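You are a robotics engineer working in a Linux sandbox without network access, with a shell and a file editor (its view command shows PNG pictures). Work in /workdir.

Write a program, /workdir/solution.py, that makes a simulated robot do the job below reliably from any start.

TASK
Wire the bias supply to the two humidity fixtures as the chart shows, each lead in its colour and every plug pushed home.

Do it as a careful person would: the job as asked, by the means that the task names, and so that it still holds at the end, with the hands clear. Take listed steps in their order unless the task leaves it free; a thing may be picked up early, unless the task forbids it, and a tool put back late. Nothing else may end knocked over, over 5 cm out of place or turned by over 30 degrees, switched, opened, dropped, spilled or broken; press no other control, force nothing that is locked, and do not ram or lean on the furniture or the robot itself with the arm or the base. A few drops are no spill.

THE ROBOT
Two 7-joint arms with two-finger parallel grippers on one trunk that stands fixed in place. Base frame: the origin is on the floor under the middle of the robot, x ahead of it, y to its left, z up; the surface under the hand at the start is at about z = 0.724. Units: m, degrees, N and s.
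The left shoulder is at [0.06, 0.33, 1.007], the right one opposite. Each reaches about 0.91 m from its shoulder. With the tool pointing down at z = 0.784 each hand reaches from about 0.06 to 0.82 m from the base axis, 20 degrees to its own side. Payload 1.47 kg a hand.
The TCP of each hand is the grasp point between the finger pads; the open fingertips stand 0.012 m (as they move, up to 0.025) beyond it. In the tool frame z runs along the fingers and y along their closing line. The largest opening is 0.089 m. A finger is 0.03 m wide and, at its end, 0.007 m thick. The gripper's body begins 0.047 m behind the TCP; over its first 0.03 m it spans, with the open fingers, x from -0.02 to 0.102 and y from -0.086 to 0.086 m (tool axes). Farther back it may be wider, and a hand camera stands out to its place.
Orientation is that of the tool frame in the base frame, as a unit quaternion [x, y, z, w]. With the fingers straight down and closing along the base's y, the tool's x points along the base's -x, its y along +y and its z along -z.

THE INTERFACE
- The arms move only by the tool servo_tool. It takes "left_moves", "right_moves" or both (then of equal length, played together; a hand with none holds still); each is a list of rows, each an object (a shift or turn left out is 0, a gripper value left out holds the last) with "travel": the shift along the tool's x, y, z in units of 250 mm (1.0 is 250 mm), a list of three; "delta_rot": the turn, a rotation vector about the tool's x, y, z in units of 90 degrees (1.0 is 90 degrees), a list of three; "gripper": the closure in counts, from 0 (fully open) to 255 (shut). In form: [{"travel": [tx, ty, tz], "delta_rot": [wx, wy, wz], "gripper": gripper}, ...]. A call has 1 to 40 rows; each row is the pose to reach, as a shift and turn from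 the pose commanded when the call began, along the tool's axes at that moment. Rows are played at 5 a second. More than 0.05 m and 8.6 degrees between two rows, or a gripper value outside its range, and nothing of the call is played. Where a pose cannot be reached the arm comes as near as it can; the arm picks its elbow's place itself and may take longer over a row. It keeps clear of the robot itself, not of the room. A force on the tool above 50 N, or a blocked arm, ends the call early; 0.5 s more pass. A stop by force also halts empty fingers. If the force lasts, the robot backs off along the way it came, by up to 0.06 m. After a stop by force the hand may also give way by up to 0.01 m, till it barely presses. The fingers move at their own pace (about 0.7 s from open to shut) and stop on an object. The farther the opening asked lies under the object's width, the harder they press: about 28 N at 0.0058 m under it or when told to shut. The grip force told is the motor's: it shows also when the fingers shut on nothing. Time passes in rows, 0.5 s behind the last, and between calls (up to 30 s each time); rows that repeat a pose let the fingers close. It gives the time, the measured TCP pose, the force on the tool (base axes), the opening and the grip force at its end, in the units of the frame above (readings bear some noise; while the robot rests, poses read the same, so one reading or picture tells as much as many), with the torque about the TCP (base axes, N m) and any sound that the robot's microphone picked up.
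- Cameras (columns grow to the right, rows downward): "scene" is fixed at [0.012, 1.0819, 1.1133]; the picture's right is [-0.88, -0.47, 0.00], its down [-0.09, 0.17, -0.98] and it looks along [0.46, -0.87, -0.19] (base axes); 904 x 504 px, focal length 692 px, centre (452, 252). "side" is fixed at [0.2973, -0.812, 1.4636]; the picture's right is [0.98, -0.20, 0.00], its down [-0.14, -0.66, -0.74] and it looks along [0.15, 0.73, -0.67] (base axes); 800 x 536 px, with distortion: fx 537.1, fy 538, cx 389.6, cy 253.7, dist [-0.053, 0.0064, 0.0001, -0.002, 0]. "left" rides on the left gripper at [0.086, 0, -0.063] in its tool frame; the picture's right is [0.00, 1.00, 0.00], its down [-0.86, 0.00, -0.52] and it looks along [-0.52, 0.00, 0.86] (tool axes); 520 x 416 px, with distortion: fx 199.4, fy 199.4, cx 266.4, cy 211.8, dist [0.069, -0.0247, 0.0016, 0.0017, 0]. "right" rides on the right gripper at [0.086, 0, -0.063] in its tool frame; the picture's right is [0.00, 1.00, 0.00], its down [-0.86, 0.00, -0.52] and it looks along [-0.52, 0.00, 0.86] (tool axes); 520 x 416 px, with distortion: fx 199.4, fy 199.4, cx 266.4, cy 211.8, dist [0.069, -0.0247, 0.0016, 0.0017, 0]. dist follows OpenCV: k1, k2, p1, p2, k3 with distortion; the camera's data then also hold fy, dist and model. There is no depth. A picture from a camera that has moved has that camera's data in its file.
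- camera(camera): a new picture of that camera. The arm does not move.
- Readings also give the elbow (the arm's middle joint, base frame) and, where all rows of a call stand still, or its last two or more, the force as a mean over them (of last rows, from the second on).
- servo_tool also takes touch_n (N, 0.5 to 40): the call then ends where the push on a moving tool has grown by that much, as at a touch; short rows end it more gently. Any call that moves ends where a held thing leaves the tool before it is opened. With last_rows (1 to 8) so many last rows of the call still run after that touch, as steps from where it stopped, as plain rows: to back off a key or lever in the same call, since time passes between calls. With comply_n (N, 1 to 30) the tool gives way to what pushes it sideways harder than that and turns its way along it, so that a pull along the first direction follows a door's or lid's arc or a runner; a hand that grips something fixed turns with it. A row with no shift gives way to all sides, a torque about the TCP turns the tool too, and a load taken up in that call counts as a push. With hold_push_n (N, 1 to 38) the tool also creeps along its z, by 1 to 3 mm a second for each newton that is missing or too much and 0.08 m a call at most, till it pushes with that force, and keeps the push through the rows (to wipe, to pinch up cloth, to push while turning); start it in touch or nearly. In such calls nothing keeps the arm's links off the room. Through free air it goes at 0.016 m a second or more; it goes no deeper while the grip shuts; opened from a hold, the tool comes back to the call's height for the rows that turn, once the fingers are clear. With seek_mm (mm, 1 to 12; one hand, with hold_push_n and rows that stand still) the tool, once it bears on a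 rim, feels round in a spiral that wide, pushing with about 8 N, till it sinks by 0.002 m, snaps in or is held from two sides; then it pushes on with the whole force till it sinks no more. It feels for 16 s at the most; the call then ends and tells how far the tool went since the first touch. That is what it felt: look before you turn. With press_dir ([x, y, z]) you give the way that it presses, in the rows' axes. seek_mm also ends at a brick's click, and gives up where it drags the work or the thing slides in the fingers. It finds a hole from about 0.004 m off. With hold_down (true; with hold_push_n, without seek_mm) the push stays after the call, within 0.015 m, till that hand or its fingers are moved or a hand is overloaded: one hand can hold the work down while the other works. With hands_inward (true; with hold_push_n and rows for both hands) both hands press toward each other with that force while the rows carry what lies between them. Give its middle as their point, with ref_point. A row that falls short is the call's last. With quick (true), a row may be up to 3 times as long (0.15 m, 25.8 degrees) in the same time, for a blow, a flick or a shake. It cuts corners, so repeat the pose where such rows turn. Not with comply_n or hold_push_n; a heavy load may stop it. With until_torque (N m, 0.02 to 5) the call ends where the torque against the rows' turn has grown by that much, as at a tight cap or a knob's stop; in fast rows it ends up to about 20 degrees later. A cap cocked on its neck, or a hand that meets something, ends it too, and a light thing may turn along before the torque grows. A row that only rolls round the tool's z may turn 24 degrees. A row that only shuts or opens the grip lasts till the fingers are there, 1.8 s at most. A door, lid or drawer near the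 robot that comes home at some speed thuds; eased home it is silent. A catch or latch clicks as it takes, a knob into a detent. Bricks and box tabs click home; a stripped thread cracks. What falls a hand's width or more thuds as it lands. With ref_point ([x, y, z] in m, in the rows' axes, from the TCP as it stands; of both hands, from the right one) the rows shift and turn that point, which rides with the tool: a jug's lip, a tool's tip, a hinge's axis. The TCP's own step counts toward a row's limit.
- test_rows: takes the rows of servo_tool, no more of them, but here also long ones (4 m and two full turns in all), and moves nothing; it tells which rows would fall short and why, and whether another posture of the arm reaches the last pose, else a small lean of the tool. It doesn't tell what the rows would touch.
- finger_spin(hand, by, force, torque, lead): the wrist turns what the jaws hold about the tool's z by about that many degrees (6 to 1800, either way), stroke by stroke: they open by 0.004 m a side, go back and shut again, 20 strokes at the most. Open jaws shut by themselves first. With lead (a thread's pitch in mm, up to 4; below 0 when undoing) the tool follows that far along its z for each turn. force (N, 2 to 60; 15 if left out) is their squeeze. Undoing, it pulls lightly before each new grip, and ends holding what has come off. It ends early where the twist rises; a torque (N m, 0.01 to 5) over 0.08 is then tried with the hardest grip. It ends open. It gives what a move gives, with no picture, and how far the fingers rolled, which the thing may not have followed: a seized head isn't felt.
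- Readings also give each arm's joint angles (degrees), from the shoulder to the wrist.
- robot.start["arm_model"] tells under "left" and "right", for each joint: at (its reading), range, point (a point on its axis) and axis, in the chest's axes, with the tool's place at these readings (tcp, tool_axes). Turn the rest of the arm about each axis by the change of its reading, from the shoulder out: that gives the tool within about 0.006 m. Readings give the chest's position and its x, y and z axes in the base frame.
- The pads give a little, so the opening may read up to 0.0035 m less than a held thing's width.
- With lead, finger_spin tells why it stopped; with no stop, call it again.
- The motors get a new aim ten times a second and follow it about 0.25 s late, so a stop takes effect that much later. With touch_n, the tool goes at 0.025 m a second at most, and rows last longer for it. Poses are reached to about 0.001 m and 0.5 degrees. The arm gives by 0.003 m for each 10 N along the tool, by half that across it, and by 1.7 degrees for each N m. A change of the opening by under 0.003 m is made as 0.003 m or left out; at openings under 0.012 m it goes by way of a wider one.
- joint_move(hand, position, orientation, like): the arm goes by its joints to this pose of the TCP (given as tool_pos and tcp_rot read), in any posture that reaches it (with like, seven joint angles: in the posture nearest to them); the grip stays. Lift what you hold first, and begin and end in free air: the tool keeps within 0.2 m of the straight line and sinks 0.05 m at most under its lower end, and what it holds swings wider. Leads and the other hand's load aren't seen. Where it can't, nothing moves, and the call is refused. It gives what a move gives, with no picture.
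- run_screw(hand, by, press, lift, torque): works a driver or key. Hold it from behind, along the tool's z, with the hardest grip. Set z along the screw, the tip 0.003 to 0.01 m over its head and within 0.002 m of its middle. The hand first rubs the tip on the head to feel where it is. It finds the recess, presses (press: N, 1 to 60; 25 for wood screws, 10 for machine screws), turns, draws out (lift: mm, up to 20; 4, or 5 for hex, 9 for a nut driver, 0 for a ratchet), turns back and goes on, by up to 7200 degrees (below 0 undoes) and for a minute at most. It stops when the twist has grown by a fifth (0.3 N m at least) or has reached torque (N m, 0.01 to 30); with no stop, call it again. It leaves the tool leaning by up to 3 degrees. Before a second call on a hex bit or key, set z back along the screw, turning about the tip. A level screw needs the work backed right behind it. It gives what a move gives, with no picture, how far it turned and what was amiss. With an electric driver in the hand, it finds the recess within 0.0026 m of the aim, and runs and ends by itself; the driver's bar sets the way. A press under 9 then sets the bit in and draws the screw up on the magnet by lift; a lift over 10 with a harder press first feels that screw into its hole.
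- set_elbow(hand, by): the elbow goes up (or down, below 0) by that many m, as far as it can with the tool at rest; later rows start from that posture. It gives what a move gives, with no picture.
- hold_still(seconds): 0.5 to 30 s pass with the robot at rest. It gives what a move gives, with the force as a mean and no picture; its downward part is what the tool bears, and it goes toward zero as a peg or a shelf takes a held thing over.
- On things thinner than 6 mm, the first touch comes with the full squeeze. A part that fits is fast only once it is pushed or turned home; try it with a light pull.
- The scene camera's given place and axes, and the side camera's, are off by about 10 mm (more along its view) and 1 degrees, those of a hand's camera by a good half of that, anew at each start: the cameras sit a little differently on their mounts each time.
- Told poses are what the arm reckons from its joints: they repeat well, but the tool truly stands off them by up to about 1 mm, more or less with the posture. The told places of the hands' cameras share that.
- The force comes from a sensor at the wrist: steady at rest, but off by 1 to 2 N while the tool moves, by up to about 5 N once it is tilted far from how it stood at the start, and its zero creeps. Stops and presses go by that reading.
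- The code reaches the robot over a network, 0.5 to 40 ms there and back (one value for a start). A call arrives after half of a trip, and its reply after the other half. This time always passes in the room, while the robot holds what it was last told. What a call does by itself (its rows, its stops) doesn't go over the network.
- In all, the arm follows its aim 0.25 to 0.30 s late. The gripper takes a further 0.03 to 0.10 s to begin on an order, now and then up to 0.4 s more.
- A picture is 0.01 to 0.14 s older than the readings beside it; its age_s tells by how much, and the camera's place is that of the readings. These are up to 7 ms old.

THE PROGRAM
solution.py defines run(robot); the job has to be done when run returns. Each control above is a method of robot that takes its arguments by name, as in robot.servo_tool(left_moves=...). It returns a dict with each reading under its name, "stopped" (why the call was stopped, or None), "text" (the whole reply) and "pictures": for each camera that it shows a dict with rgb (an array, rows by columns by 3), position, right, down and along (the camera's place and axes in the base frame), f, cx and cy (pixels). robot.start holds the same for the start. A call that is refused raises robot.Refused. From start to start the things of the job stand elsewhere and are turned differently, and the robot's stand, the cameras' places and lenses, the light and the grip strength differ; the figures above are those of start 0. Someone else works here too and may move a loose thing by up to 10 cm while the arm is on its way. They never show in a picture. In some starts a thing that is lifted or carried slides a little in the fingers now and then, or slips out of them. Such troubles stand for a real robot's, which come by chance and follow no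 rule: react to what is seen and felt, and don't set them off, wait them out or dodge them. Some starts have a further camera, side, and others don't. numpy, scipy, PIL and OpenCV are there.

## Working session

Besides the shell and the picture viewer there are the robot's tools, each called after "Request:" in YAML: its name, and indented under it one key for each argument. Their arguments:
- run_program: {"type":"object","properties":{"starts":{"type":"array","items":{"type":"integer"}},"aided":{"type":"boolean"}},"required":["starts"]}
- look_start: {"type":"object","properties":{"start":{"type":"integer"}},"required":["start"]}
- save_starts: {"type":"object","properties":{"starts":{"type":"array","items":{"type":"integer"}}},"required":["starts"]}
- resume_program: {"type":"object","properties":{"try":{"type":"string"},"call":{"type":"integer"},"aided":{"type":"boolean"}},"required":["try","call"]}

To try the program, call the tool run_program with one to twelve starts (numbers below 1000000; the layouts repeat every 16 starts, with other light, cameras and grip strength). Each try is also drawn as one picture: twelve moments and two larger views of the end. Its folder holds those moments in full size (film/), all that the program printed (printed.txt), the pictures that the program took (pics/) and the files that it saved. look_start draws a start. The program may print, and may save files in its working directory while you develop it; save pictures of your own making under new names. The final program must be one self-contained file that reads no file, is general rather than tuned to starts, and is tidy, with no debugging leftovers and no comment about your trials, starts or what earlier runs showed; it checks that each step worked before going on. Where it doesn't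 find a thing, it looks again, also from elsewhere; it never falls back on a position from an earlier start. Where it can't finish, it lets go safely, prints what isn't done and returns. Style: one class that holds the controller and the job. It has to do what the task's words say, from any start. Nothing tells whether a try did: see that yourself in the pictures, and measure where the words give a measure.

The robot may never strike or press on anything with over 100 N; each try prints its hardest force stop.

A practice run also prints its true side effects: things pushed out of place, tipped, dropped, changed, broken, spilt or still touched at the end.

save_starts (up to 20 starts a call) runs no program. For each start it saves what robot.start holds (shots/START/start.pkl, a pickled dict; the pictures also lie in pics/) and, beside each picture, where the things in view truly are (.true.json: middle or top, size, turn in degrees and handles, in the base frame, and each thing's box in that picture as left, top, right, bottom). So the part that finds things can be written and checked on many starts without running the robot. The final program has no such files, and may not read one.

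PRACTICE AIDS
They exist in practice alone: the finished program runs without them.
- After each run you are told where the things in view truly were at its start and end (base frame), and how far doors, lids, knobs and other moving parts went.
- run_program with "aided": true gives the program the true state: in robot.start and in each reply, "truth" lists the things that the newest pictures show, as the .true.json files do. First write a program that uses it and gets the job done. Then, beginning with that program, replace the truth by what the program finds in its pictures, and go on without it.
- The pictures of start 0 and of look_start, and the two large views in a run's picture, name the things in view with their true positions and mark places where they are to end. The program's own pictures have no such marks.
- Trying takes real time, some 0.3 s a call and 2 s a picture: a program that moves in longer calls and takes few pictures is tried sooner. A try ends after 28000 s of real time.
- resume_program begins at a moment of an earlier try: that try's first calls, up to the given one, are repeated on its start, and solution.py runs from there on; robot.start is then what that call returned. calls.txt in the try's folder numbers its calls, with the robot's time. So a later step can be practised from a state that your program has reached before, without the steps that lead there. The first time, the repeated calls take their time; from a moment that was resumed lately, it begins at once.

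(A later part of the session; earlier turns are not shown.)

View /workdir/insp_028_0.png

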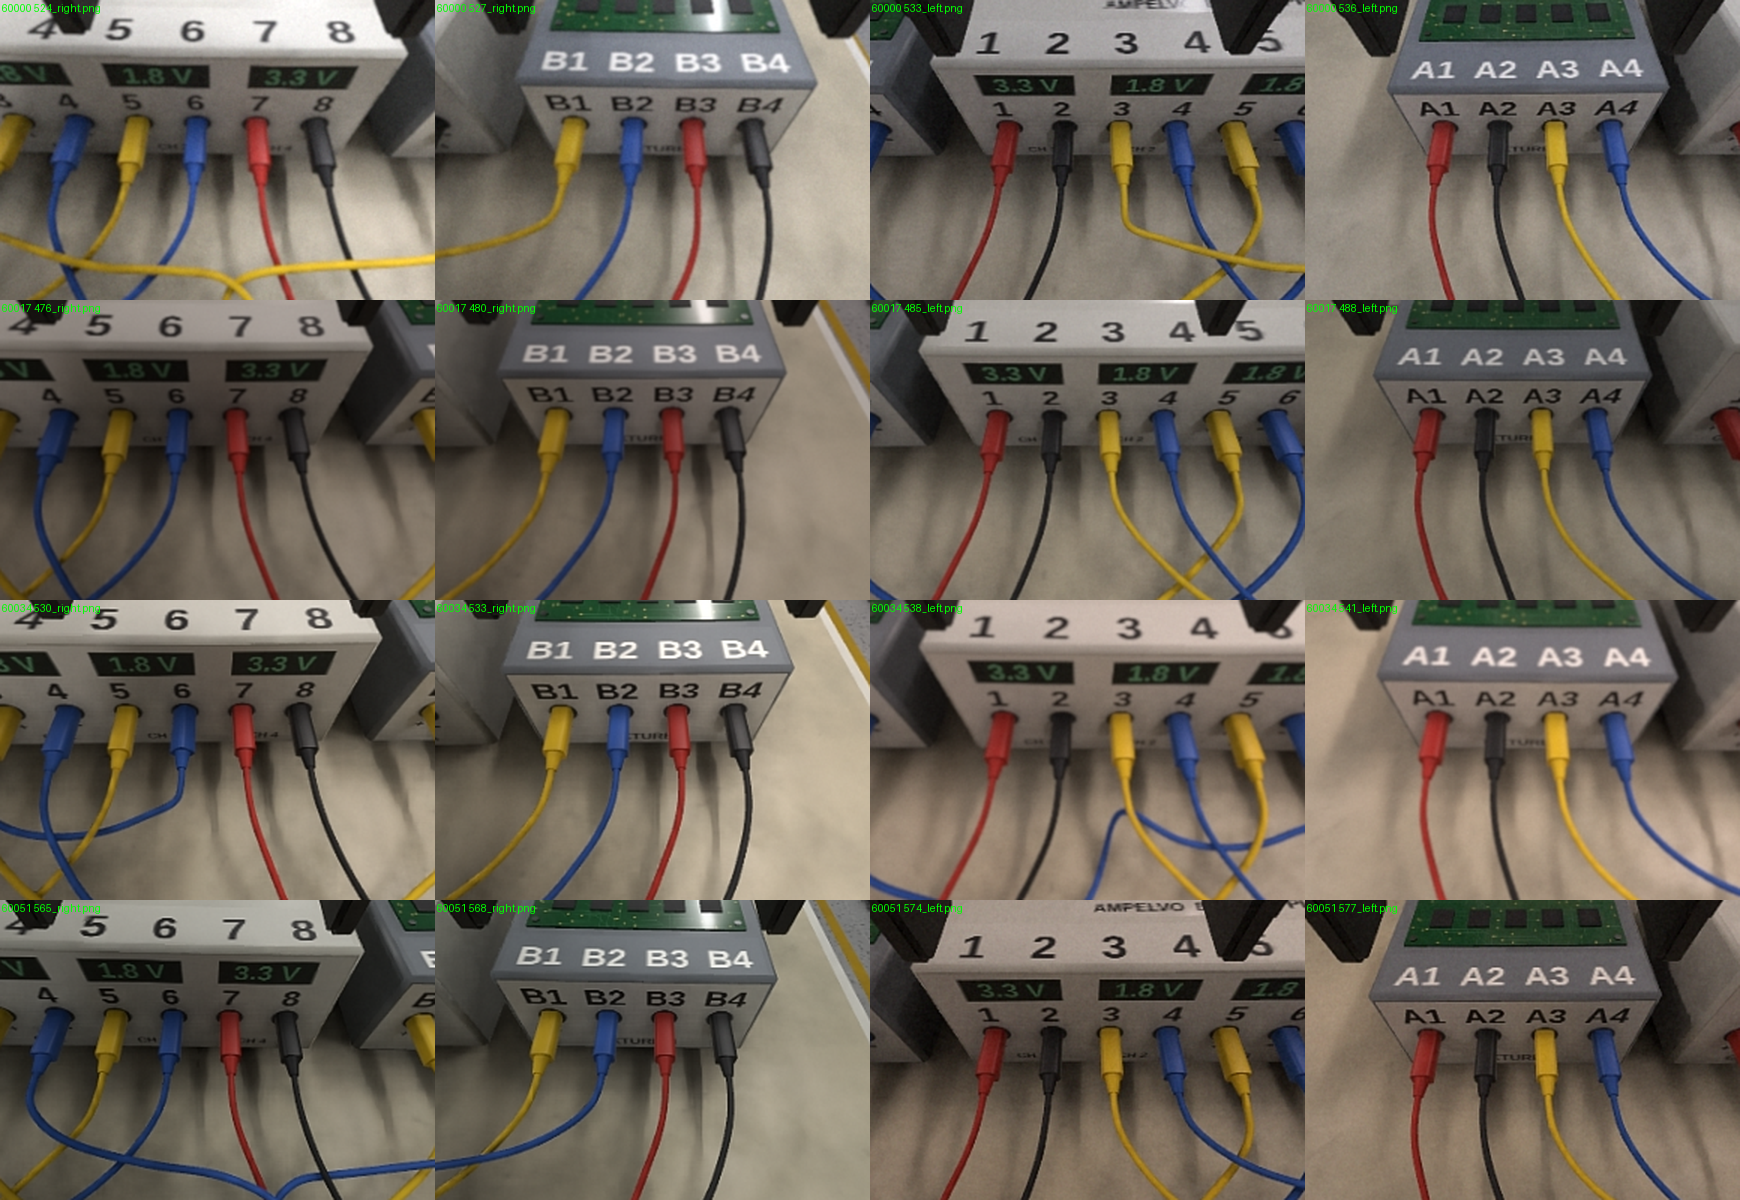

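View /workdir/insp_028_1.png

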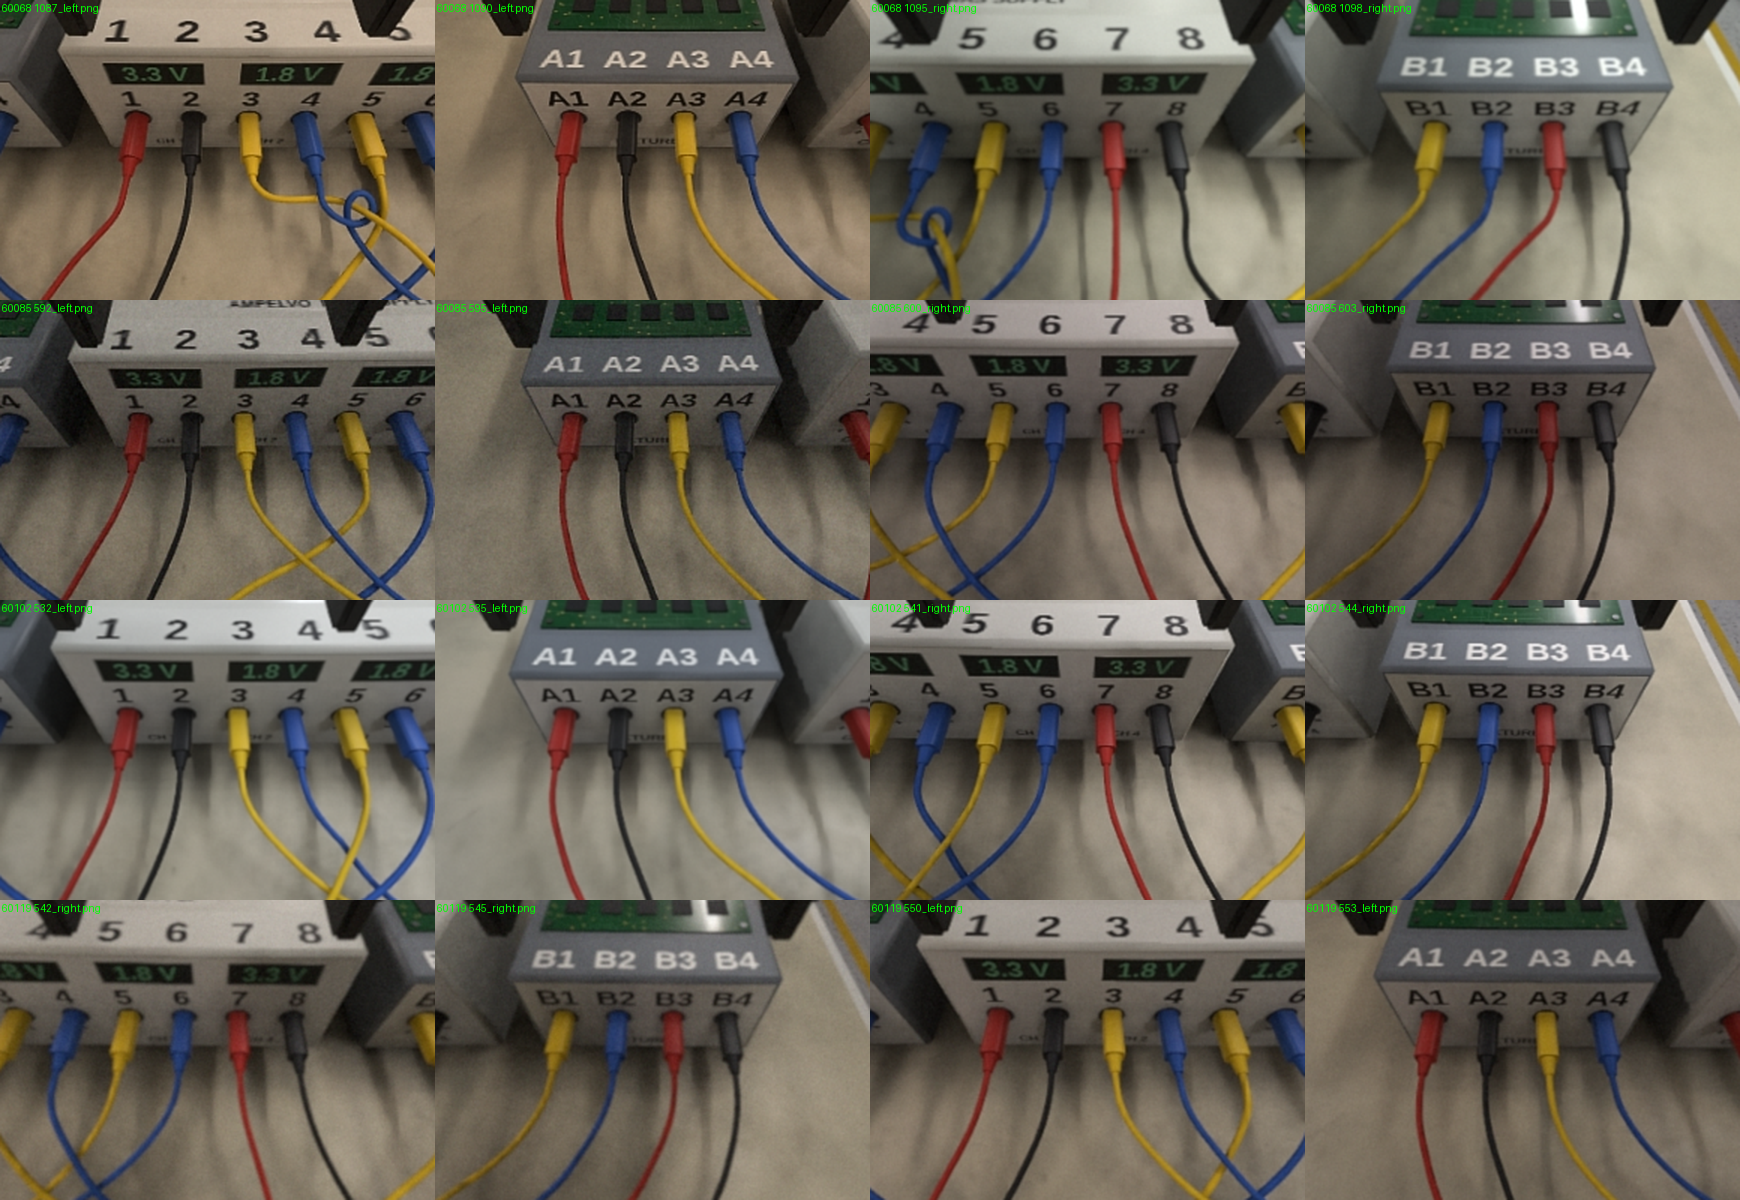

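View /workdir/insp_028_2.png

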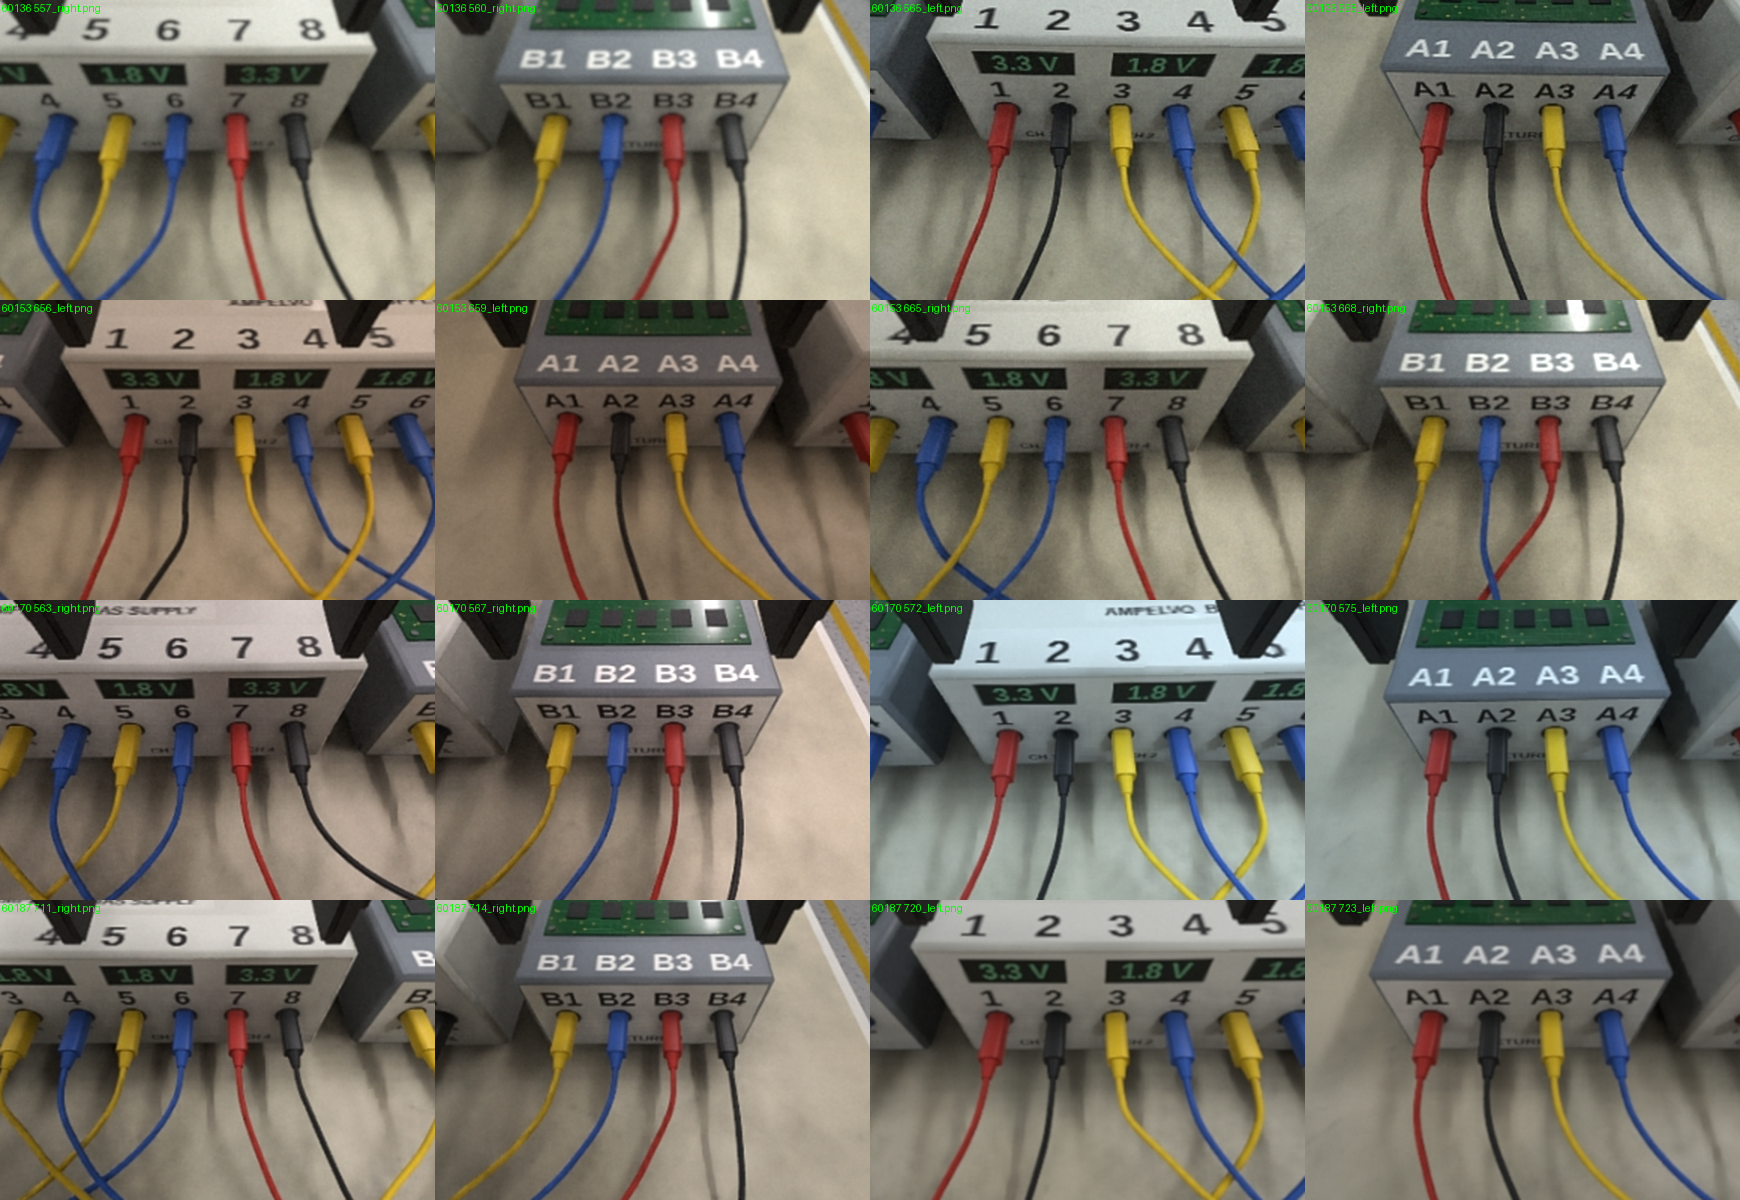

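```bash
cd /workdir && head -30 runs/028_start60068/calls.txt; echo; for d in runs/028_*; do echo "$d $(grep -ci -E 'left the|slip|thud|leaves' $d/calls.txt)"; done; cut -d' ' -f4- runs/028_*/calls.txt | sed -E 's/[0-9.]+/N/g' | sort | uniq -c | sort -rn | head -30
```

```text
1 3.8 s joint_move
2 8.1 s joint_move
3 10.5 s servo_tool
4 11.5 s hold_still
5 11.6 s camera
6 13.3 s servo_tool
7 14.3 s hold_still
8 14.3 s camera
9 16.3 s servo_tool
10 17.4 s hold_still
11 17.4 s camera
12 19.2 s servo_tool
13 20.2 s hold_still
14 20.2 s camera
15 22.2 s servo_tool
16 23.2 s hold_still
17 23.2 s camera
18 25.2 s servo_tool
19 26.3 s hold_still
20 26.3 s camera
21 28.7 s servo_tool
22 29.7 s hold_still
23 29.7 s camera
24 32.6 s servo_tool
25 33.5 s joint_move
26 35.7 s servo_tool
27 36.7 s hold_still
28 36.7 s camera
29 38.1 s servo_tool
30 39.2 s hold_still

runs/028_start60000 0
runs/028_start60017 0
runs/028_start60034 0
runs/028_start60051 0
runs/028_start60068 0
runs/028_start60085 0
runs/028_start60102 0
runs/028_start60119 0
runs/028_start60136 0
runs/028_start60153 0
runs/028_start60170 0
runs/028_start60187 0
   4634 servo_tool
    978 hold_still
    978 camera
    266 joint_move
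```

View /workdir/runs/028_start60068/film.png

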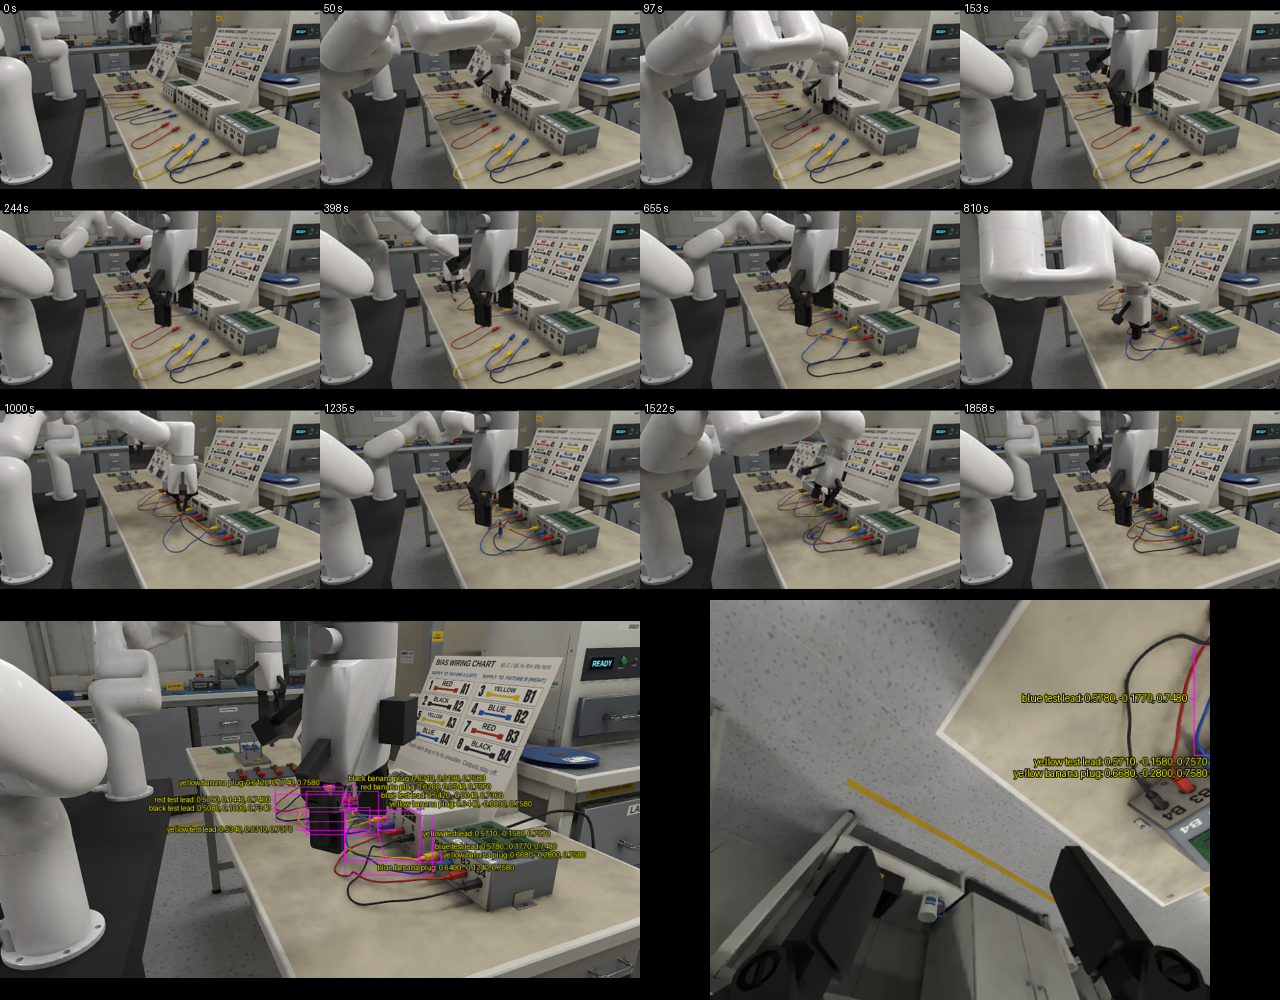

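```bash
cd /workdir && sed -n 420,830p solution.py
```

```text
        middle[:2] += shifts[b] * across
        pairs = [(miss.argmin(), disc) for disc, miss in zip(members, misses[a, b])
                 if miss.min() < 0.006]
        return SimpleNamespace(middle=middle, yaw=yaws[i], pairs=pairs)

    def adjust(self, hand, views):
        """Fits the camera's mount and the jacks' places to the views; tells if the fit is good."""
        arm = self.arms[hand]

        def jacks_of(x):
            row = np.c_[np.zeros(16), JACK_Y, JACK_Z + x[10] * JACK_Y]
            return row + x[11:].reshape(3, 3)[JACK_BOX]

        def misses(x):
            out = [x[:3] / 0.02, x[3:6] / 0.04, x[10:11] / 0.005, x[11:] / 0.001]
            for view in views:
                if view.pairs:
                    jack, disc = np.transpose(view.pairs)
                    self.locate(view, x[:6], x[6:9], x[9])
                    out.append((self.project(view, jacks_of(x)[jack]) - view.discs[disc]).ravel())
            return np.concatenate(out)

        x = np.r_[arm.mount, arm.origin, arm.yaw, np.zeros(10)]
        for reach in (4.0, 2.0, 1.0):
            x = least_squares(misses, x, loss="soft_l1", f_scale=0.5, x_scale="jac").x
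            for view in views:
                pixels = self.project(self.locate(view, x[:6], x[6:9], x[9]), jacks_of(x))
                apart = np.linalg.norm(pixels[:, None] - view.discs[None], axis=2)
                view.pairs = list(zip(*np.nonzero(apart < reach)))
        if sum(len(view.pairs) >= 5 for view in views) < 6:
            return False
        arm.mount, arm.jacks = x[:6], jacks_of(x)
        self.set_frame(hand, x[6:9], x[9])
        return True

    def calibrate(self, hand):
        """Finds the jacks with a hand's camera and, from several sides, how that camera sits."""
        side = SIDE[hand]
        self.take_hand(hand, side)
        self.set_frame(hand, np.zeros(3), 0.0)
        for x, y in ((0.44, 0.16), (0.42, 0.08), (0.52, 0.16), (0.46, 0.24), (0.5, 0), (0.36, 0.2)):
            self.move(hand, pose_at((x, side * y - 0.12), 0.93, pitch=18), gap=FULL_GAP)
            view = self.look(hand)
            view.discs = self.dark_discs(view)
            row = self.match_row(view, 0.76, -0.12, 0.2)
            if row and len(row.pairs) >= 10:
                break
        else:
            return False
        view.pairs, views = row.pairs, [view]
        self.set_frame(hand, row.middle - [0, 0, JACK_Z], row.yaw)
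        stations = np.array([(-0.11, 0.26, 0.15, -15, 18, 0), (-0.11, 0.18, 0.15, 5, 12, -22),
                             (-0.11, 0.12, 0.15, 5, 12, 22), (-0.10, 0.08, 0.14, 35, 15, 0),
                             (-0.07, 0.05, 0.11, 0, 0, 0), (-0.07, 0.22, 0.11, 0, 0, 0)])
        for shift in (0.0, 0.02):
            for station in stations + shift * np.array([-1, -1, 1, 0, 0, 0]):
                self.move(hand, station * [1, side, 1, side, 1, side])
                view = self.look(hand)
                view.discs = self.dark_discs(view)
                row = self.match_row(view, JACK_Z, 0.0, 0.03)
                view.pairs = row.pairs if row else []
                views.append(view)
            if self.adjust(hand, views):
                return True
        return False


    # ------------------------------------------------------------------ finding the plugs

    def top_view(self, view, height=PLUG_Z):
        """Redraws a picture as seen from above, with how much of each mm each colour covers."""
        corner = view.place[:2] - [0.20, 0.26]
        x, y = np.mgrid[:400, :520] * 0.001 + corner[:, None, None]
        points = np.dstack([x, y, np.full_like(x, height)])
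        pixels = self.project(view, points).astype(np.float32)
        rgb = cv2.remap(view.rgb, pixels, None, cv2.INTER_LINEAR) + 1
        seen = ((pixels > 1) & (pixels < np.array(view.rgb.shape[1::-1]) - 2)).all(2)

        tool = attitude(view.tool).as_matrix()
        eye, sight = (view.place - view.tool[:3]) @ tool, (points - view.place) @ tool
        passing = eye + sight * (0.012 - eye[0]) / np.minimum(sight[..., :1], -1e-6)
        beside, down = np.abs(passing[..., 1]) - view.gap / 2, passing[..., 2]
        seen &= (down > 0.028) | (down > -0.022) & (
            (beside < -0.002 - 0.15 * view.gap) | (beside > 0.024 - 0.5 * down))

        def around(image, usual):
            steps = np.clip(100 * np.where(seen, image, usual), 1, 255).astype(np.uint8)
            return cv2.medianBlur(steps, 51) / 100

        bench = seen & (x > -0.30) & (x < -0.03) & (np.abs(y) < 0.42)
        rgb /= np.median(rgb[bench if bench.sum() > 5000 else seen], axis=0)
        tint = rgb / rgb.sum(2, keepdims=True) - 1 / 3
        light = rgb.mean(2) / around(rgb.mean(2), 1)
        lengths = np.linalg.norm(TINTS, axis=1)
        shares = tint @ TINTS.T / lengths
        shares = np.where(shares == shares.max(2, keepdims=True), shares / lengths, 0)
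        shares *= np.minimum(1, light[..., None] / LIGHTS)
        cover = {name: ramp(shares[..., k], 0.35, 0.75) for k, name in enumerate(COLOURS[:3])}
        cover["brass"] = ramp(shares[..., 1], 0.1, 0.3)

        # Black plastic differs from shadow in being a little darker or a little bluer.
        cool = 1 + 6 * cv2.GaussianBlur(tint[..., 2] - tint[..., 0], (0, 0), 0.8)
        cool = np.clip(cool - around(cool, 1), 0, 0.35)
        cool *= ramp(ndimage.maximum_filter(shares[..., 2], 5), 0.55, 0.3)
        cover["black"] = ramp(1 - light + cool, 0.52, 0.7) * ramp(shares.max(2), 0.55, 0.35)
        return SimpleNamespace(corner=corner, eye=view.place - [0, 0, height], seen=seen, rgb=rgb,
                               cover={k: np.float32(v * seen) for k, v in cover.items()})

    @staticmethod
    def sample(top, image, points):
        """Values of one of a top view's images at bench points."""
        cells = ((points - top.corner) * 1000)[..., ::-1].astype(np.float32)
        cells = cells.reshape(-1, points.shape[-2], 2)
        values = cv2.remap(np.float32(image), cells, None, cv2.INTER_LINEAR)
        return values.reshape(points.shape[:-1])

    def plug_score(self, top, colour, middles, yaw):
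        """How much the top view looks like a plug with this heading at each of the middles."""
        axes = np.array([heading(yaw), heading(yaw + 90)])
        slant = np.abs(axes @ (middles.mean(0) - top.eye[:2])) / top.eye[2]
        stretch = 0.001 + slant * [0.00012, 0.00045]
        score = 0.0
        for weight, metal, along, across in PLUG_PATTERN:
            spots = grid(along, across) * stretch @ axes
            image = top.cover["brass" if metal else colour]
            score += weight * self.sample(top, image, middles[:, None] + spots).mean(1)
        return score

    def dead_end(self, top, xy, yaw):
        """How surely no cord leads on from the end of a plug that lies toward a yaw."""
        end, ray = xy + PIN_TIP * heading(yaw), grid(np.arange(0.006, 0.015, 0.002), (0,))
        rays = np.array([place(ray, end, yaw + turn) for turn in range(-120, 121, 10)])
        things = sum(self.sample(top, top.cover[colour], rays) for colour in COLOURS)
        return ramp(things.mean(1).max(), 0.18, 0.08)

    def fit_plug(self, top, colour, near, yaws):
        """The plug that fits best close to a point, with about one of these headings.

        A fit with a cord at its pin may be the wrong way round. It counts for less if it has none
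        at its boot, or if it is not clean and points away from the panels.
        """
        best = SimpleNamespace(colour=colour, xy=near, yaw=0.0, score=-1.0)
        for pace, turns in ((0.002, yaws), (0.0005, np.arange(-10, 11, 2))):
            middles = best.xy + pace * np.mgrid[-5:6, -5:6].reshape(2, -1).T
            for yaw in best.yaw + np.array(turns):
                score = self.plug_score(top, colour, middles, yaw)
                if score.max() > best.score:
                    best.xy, best.yaw, best.score = middles[score.argmax()], wrap(yaw), score.max()
        backward = ramp(abs(best.yaw), 100, 125) * ramp(best.score, 1.55, 1.45)
        pin, boot = (self.dead_end(top, best.xy, best.yaw + turn) for turn in (0, 180))
        best.score -= 0.3 * (1 - pin) * max(boot, backward)
        return best

    @staticmethod
    def overlap(plug, other):
        """Whether two fits lie too much on each other to be two plugs."""
        body = grid((-0.014, -0.007, 0, 0.007), (0,))
        return cdist(*(place(body, fit.xy, fit.yaw) for fit in (plug, other))).min() < 0.0095

    def filled(self, top, plug):
        """The share of a plug's body that shows its colour."""
        body = place(0.001 * grid(range(-14, 10), range(-5, 6)), plug.xy, plug.yaw)
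        return self.sample(top, top.cover[plug.colour], body).mean()

    def shows(self, top, plug):
        """Whether the place of a plug lies wholly within a top view."""
        outline = place(grid((-0.036, 0, 0.03), (-0.008, 0.008)), plug.xy, plug.yaw)
        return (np.linalg.norm(plug.xy - top.eye[:2]) < top.eye[2]
                and self.sample(top, top.seen, outline).all())

    def find_plugs(self, top):
        """The loose plugs that a top view shows whole."""
        plugs = []
        for colour in COLOURS:
            bulk = cv2.GaussianBlur(top.cover[colour], (0, 0), 5.0)
            peaks = np.argwhere((bulk == ndimage.maximum_filter(bulk, 11)) & (bulk > 0.42)
                                & (cv2.blur(top.cover[colour], (41, 41)) < 0.62))
            fits = [self.fit_plug(top, colour, known.xy, [known.yaw]) for known in self.plugs
                    if known.colour == colour and not known.home and self.shows(top, known)]
            for spot in filter(on_bench, top.corner + 0.001 * peaks):
                if np.linalg.norm(spot - top.eye[:2]) < top.eye[2]:
                    fit = self.fit_plug(top, colour, spot, range(-180, 180, 12))
                    fits += [fit, self.fit_plug(top, colour, spot, [fit.yaw + 180])]
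                    for beside in place(grid((-0.018, 0, 0.018), (-0.016, 0.016)), fit.xy, fit.yaw):
                        if self.sample(top, bulk, beside[None])[0] > 0.42:
                            fits.append(self.fit_plug(top, colour, beside, range(-180, 180, 12)))
            for plug in sorted(fits, key=lambda fit: -fit.score):
                if plug.score > PLUG_SCORE and not any(self.overlap(plug, other) for other in plugs
                                                       if other.colour == colour):
                    plugs.append(plug)
        return [plug for plug in plugs
                if on_bench(plug.xy) and self.filled(top, plug) > 0.55 and self.shows(top, plug)]

    def track(self, top):
        """Matches the plugs of a top view to the known loose ones, the nearest pairs first."""
        pairs = []
        for old in (plug for plug in self.plugs if not plug.home):
            old.in_view, old.missing = False, old.missing or self.shows(top, old)
            for index, new in enumerate(top.plugs):
                distance = np.linalg.norm(new.xy - old.xy)
                unmoved = distance < 0.008 and abs(wrap(new.yaw - old.yaw)) < 15
                doubt = 0.1 * max(0.0, 1.4 - new.score) + 0.2 * (not unmoved and not old.missing)
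                if new.colour == old.colour and (unmoved or new.score > SURE_SCORE):
                    pairs.append((distance + doubt, index, old, new))
        taken = set()
        for cost, index, old, new in sorted(pairs, key=lambda pair: pair[0]):
            if cost < 0.5 and index not in taken and not old.in_view:
                taken.add(index)
                old.xy, old.yaw, old.in_view, old.missing = new.xy, new.yaw, True, False

    def trace_cord(self, top, plug):
        """The run of a plug's cord from its boot on, as rows of x, y and heading to the plug."""
        image = cv2.GaussianBlur(top.cover[plug.colour], (0, 0), 1.2)
        paths = np.r_[plug.xy - PIN_TIP * heading(plug.yaw), plug.yaw][None, None]
        scores, turns = np.zeros(1), np.arange(-12, 13, 4)
        for _ in range(50):
            yaws = (paths[:, -1, 2:] + turns).ravel()
            paths = paths.repeat(len(turns), 0)
            ends = paths[:, -1, :2] - CORD_STEP * heading(yaws).T
            scores = (scores[:, None] - 0.003 * turns ** 2).ravel() + self.sample(top, image, ends)
            keep = np.argsort(-scores)[:400]
            paths, scores = np.hstack([paths, np.c_[ends, yaws][:, None]])[keep], scores[keep]
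        shown = self.sample(top, image, paths[0, :, :2]) > 0.35
        hidden = self.sample(top, sum(top.cover[name] for name in COLOURS), paths[0, :, :2]) > 0.35
        lost = np.argmax(np.r_[np.convolve(shown | hidden, np.ones(3))[2:] == 0, True])
        return paths[0, :np.flatnonzero(shown[:lost]).max(initial=0) + 1]

    def clutter(self, top, plug, cord):
        """What lies about in a top view, apart from this plug and its own cord."""
        def stroke(points, width):
            cells = np.int32(np.round((np.array(points) - top.corner) * 1000))[:, ::-1]
            return cv2.polylines(np.zeros(top.seen.shape), [cells.copy()], False, 1.0, width)

        def along(start, end, width, thing=plug):
            return stroke(place(grid((start, end), (0,)), thing.xy, thing.yaw), width)

        layers = {colour: top.cover[colour].copy() for colour in COLOURS}
        layers[plug.colour] *= (1 - stroke(cord[:, :2], 10)) * (1 - along(-0.02, 0.008, 19))
        for colour in ("yellow", "black"):
            layers[colour] *= 1 - along(0.013, 0.028, 8)
        things = np.uint8(sum(layers.values()) > 0.6)
        things = np.float32(cv2.morphologyEx(things, cv2.MORPH_OPEN, np.ones((2, 2), np.uint8)))
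        for other in self.plugs:
            if other.home:
                things += 3 * along(-0.028, 0.012, 28, other)
            elif other.in_view and other is not plug:
                things += 6 * along(-0.015, 0.008, 12, other)
        return things

    def observe(self, hand, xy):
        """Looks down on a spot of the bench, as steeply as the arm allows, and notes the plugs."""
        x, y = np.clip(xy[0] + 0.03, -0.2, -0.03), np.clip(xy[1], -0.42, 0.46)
        for eased in range(21):
            pose = pose_at((x - 0.003 * eased, y), VIEW_Z, pitch=eased - 20)
            _, radius, farthest = self.stretch(hand, pose)
            if radius < farthest:
                break
        self.travel(hand, self.within_reach(hand, pose))
        top = self.top_view(self.look(hand))
        top.plugs = self.find_plugs(top)
        self.track(top)
        return top

    def survey(self):
        """Finds all sixteen plugs, pairs them into leads and gives each its jack."""
        sightings = []
        for x, ys in ((-0.08, (0.08, 0.24, 0.41)), (-0.16, (0.14, 0.35)),
                      (0.0, (0.02, 0.17, 0.3, 0.37, 0.46)), (-0.23, (0.05, 0.2, 0.3, 0.42))):
            for hand in sorted(SIDE, key=lambda name: self.arms[name].resting):
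                self.take_hand(hand, SIDE[hand])
                for y in ys:
                    top = self.observe(hand, (x, SIDE[hand] * y))
                    sightings = top.plugs + [plug for plug in sightings if not self.shows(top, plug)
                                             or self.filled(top, plug) > 0.25]
            groups = {colour: [] for colour in COLOURS}
            for plug in sorted(sightings, key=lambda seen: -seen.score):
                group = groups[plug.colour]
                if len(group) < 4 and plug.score > SURE_SCORE and not any(
                        self.overlap(plug, other) for other in group):
                    group.append(plug)
            if all(len(group) == 4 for group in groups.values()):
                break
        else:
            return False
        for output, colour, terminal in CHART:
            group = sorted(groups[colour], key=lambda plug: -plug.xy[1])
            ends = group[:2] if terminal.startswith("A") else group[2:]
            jacks = sorted(map(JACKS.index, (output, terminal)))
            for plug, mate, jack in zip(ends, ends[::-1], jacks):
                plug.mate, plug.jack = mate, jack
                plug.home = plug.in_view = plug.missing = plug.wary = False
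            self.plugs += ends
        return True

    # ------------------------------------------------------------------ taking a plug

    def crowding(self, top, clutter, xy, yaw, along=(-14, 14), across=20):
        """The mm² of clutter where the fingers would go down at a spot."""
        spots = 0.001 * grid(range(along[0], along[1] + 1), range(-across, across + 1))
        return self.sample(top, clutter, place(spots, xy, yaw)).sum()

    @staticmethod
    def hand_fits(xy, yaw):
        """Whether the lowered hand and its camera stay clear of the instruments."""
        corners = place(HAND_OUTLINE, xy, yaw)
        return corners[:, 0].max() < -0.003 or np.abs(corners[:, 1]).min() > 0.35

    def lower_on(self, hand, pose, height):
        """Lowers the open fingers to a height over a pose; tells whether they got about there."""
        if not self.approach(hand, pose + 0.05 * UP, OPEN_GAP):
            return False
        way = [pose + (height + 0.002 * steps) * UP for steps in (3, 2, 1, 0)]
        if not self.move(hand, *way, touch_n=4):
            self.move(hand, self.arms[hand].aim + 0.0005 * UP)
        return self.measured(hand)[2] < pose[2] + 0.0065

    def grip(self, hand, gap):
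        aim = self.arms[hand].aim.copy()
        self.move(hand, aim, aim, gap=gap, loaded=True)
        return self.gap(hand)

    def holds_plug(self, hand):
        return 0.0095 < self.gap(hand) < 0.016

    def pick(self, hand, plug, lean, crowded):
        """Grips a plug on the bench, above any cords beside it; gives the hand's pose, or None."""
        grasp = grasp_at(plug.xy, plug.yaw, lean)
        grasp[3] = self.within_reach(hand, grasp)[3]
        if not self.lower_on(hand, grasp, 0.004 if crowded else 0.0015):
            return None
        self.grip(hand, 0.0)
        if not self.holds_plug(hand) or crowded and self.gap(hand) > 0.0138:
            self.grip(hand, OPEN_GAP)
            return None
        grasp[2] = self.measured(hand)[2]
        return grasp

    def arch(self, hand, plug, start, goal):
        """The way of a held plug to above a goal, high enough to lift its cord off the bench."""
        mate = plug.mate
        poses = np.linspace(start, goal, 5)
        apart = np.linalg.norm(poses[:, :2] - mate.xy + PIN_TIP * heading(mate.yaw), axis=1)
        rise = np.sqrt(np.maximum(TETHER ** 2 - apart ** 2, 0))
        poses[:, 2] = np.maximum(CARRY_Z, rise + 0.06 * mate.home)
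        return [self.within_reach(hand, pose) for pose in poses]

    def others(self, plug):
        """The loose plugs of the other leads."""
        return [other for other in self.plugs
                if not other.home and other is not plug and other is not plug.mate]

    def free_spot(self, plug, spread):
        """A place for a plug in front of the wiring, about `spread` to its own side of its mate."""
        wish = plug.mate.xy[1] + spread * np.sign(plug.mate.jack - plug.jack)
        spots = grid((-0.21,), np.arange(-0.36, 0.4, 0.01))
        cost = np.abs(spots[:, 1] - wish)
        for other in self.others(plug):
            cost += 0.03 * (cdist(spots, lane(other)).min(1) < 0.02)
            cost += 0.06 * (np.linalg.norm(spots - other.xy, axis=1) < 0.04)
        return spots[cost.argmin()]

    def put_down(self, hand, plug, pose):
        """Lays a held plug down at a pose, or notes where it left the fingers."""
        arm = self.arms[hand]
        if self.gap(hand) > 0.002:
            height = max(arm.aim[2], CARRY_Z) if arm.aim[0] > pose[0] + 0.05 else arm.aim[2]
            self.move(hand, *(end + (height - end[2]) * UP for end in (arm.aim, pose)), touch_n=8)
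            self.move(hand, pose + 0.003 * UP, touch_n=5)
        self.grip(hand, OPEN_GAP)
        plug.xy, plug.yaw = arm.aim[:2].copy(), wrap(arm.aim[3])

    def put_aside(self, hand, plug, grasp):
        """Lays a held plug down in the open, pointing at the panels as far as the arm allows."""
        pose = pose_at(self.free_spot(plug, 0.11), grasp[2], pitch=grasp[4])
        self.put_down(hand, plug, self.within_reach(hand, pose))

    # ------------------------------------------------------------------ plugging in

    def nudge(self, hand, idle):
        """Pushes some 10 N harder along x, giving way sideways; `idle` is the force in free air."""
        force = self.force(hand) - idle
        goal = self.arms[hand].aim + GIVE * np.clip(MOST_PUSH + force[0], 1, 12)
        goal[1:3] += 0.0004 * force[1:]
        self.move(hand, goal, step=0.006, loaded=True)

    def bottom_out(self, hand, line, idle, load):
        """Presses a plug to its shoulder with a load, along x through a pose, and lets it go."""
        for _ in range(7):
            if idle[0] - self.force(hand)[0] > load or self.reply["stopped"]:
                break
            self.nudge(hand, idle)
        self.move(hand, line + (self.measured(hand)[0] - line[0] + 0.0005) * AHEAD, loaded=True)
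        self.grip(hand, OPEN_GAP)

    def push(self, hand, mouth):
        """Pushes the held plug along x from the pose that has its tip at the jack's mouth.

        Gives "home" (it snapped in and is let go), "missed" (the tip met the rim) or "stuck".
        """
        idle, depth, outcome = self.force(hand), -1.0, "stuck"
        self.move(hand, mouth + 0.012 * AHEAD, step=0.006, loaded=True)
        for nudges in range(9):
            if self.heard("snap"):
                self.bottom_out(hand, mouth, idle, FIRM_PUSH)
                return "home"
            before, depth = depth, self.measured(hand)[0] - mouth[0]
            load = idle[0] - self.force(hand)[0]
            if depth < 0.003 and load > 14 or nudges == 0 and load > 19:
                outcome = "missed"
                break
            jammed = depth < before + 0.0006 and load > (22 if depth < 0.007 else MOST_PUSH - 4)
```

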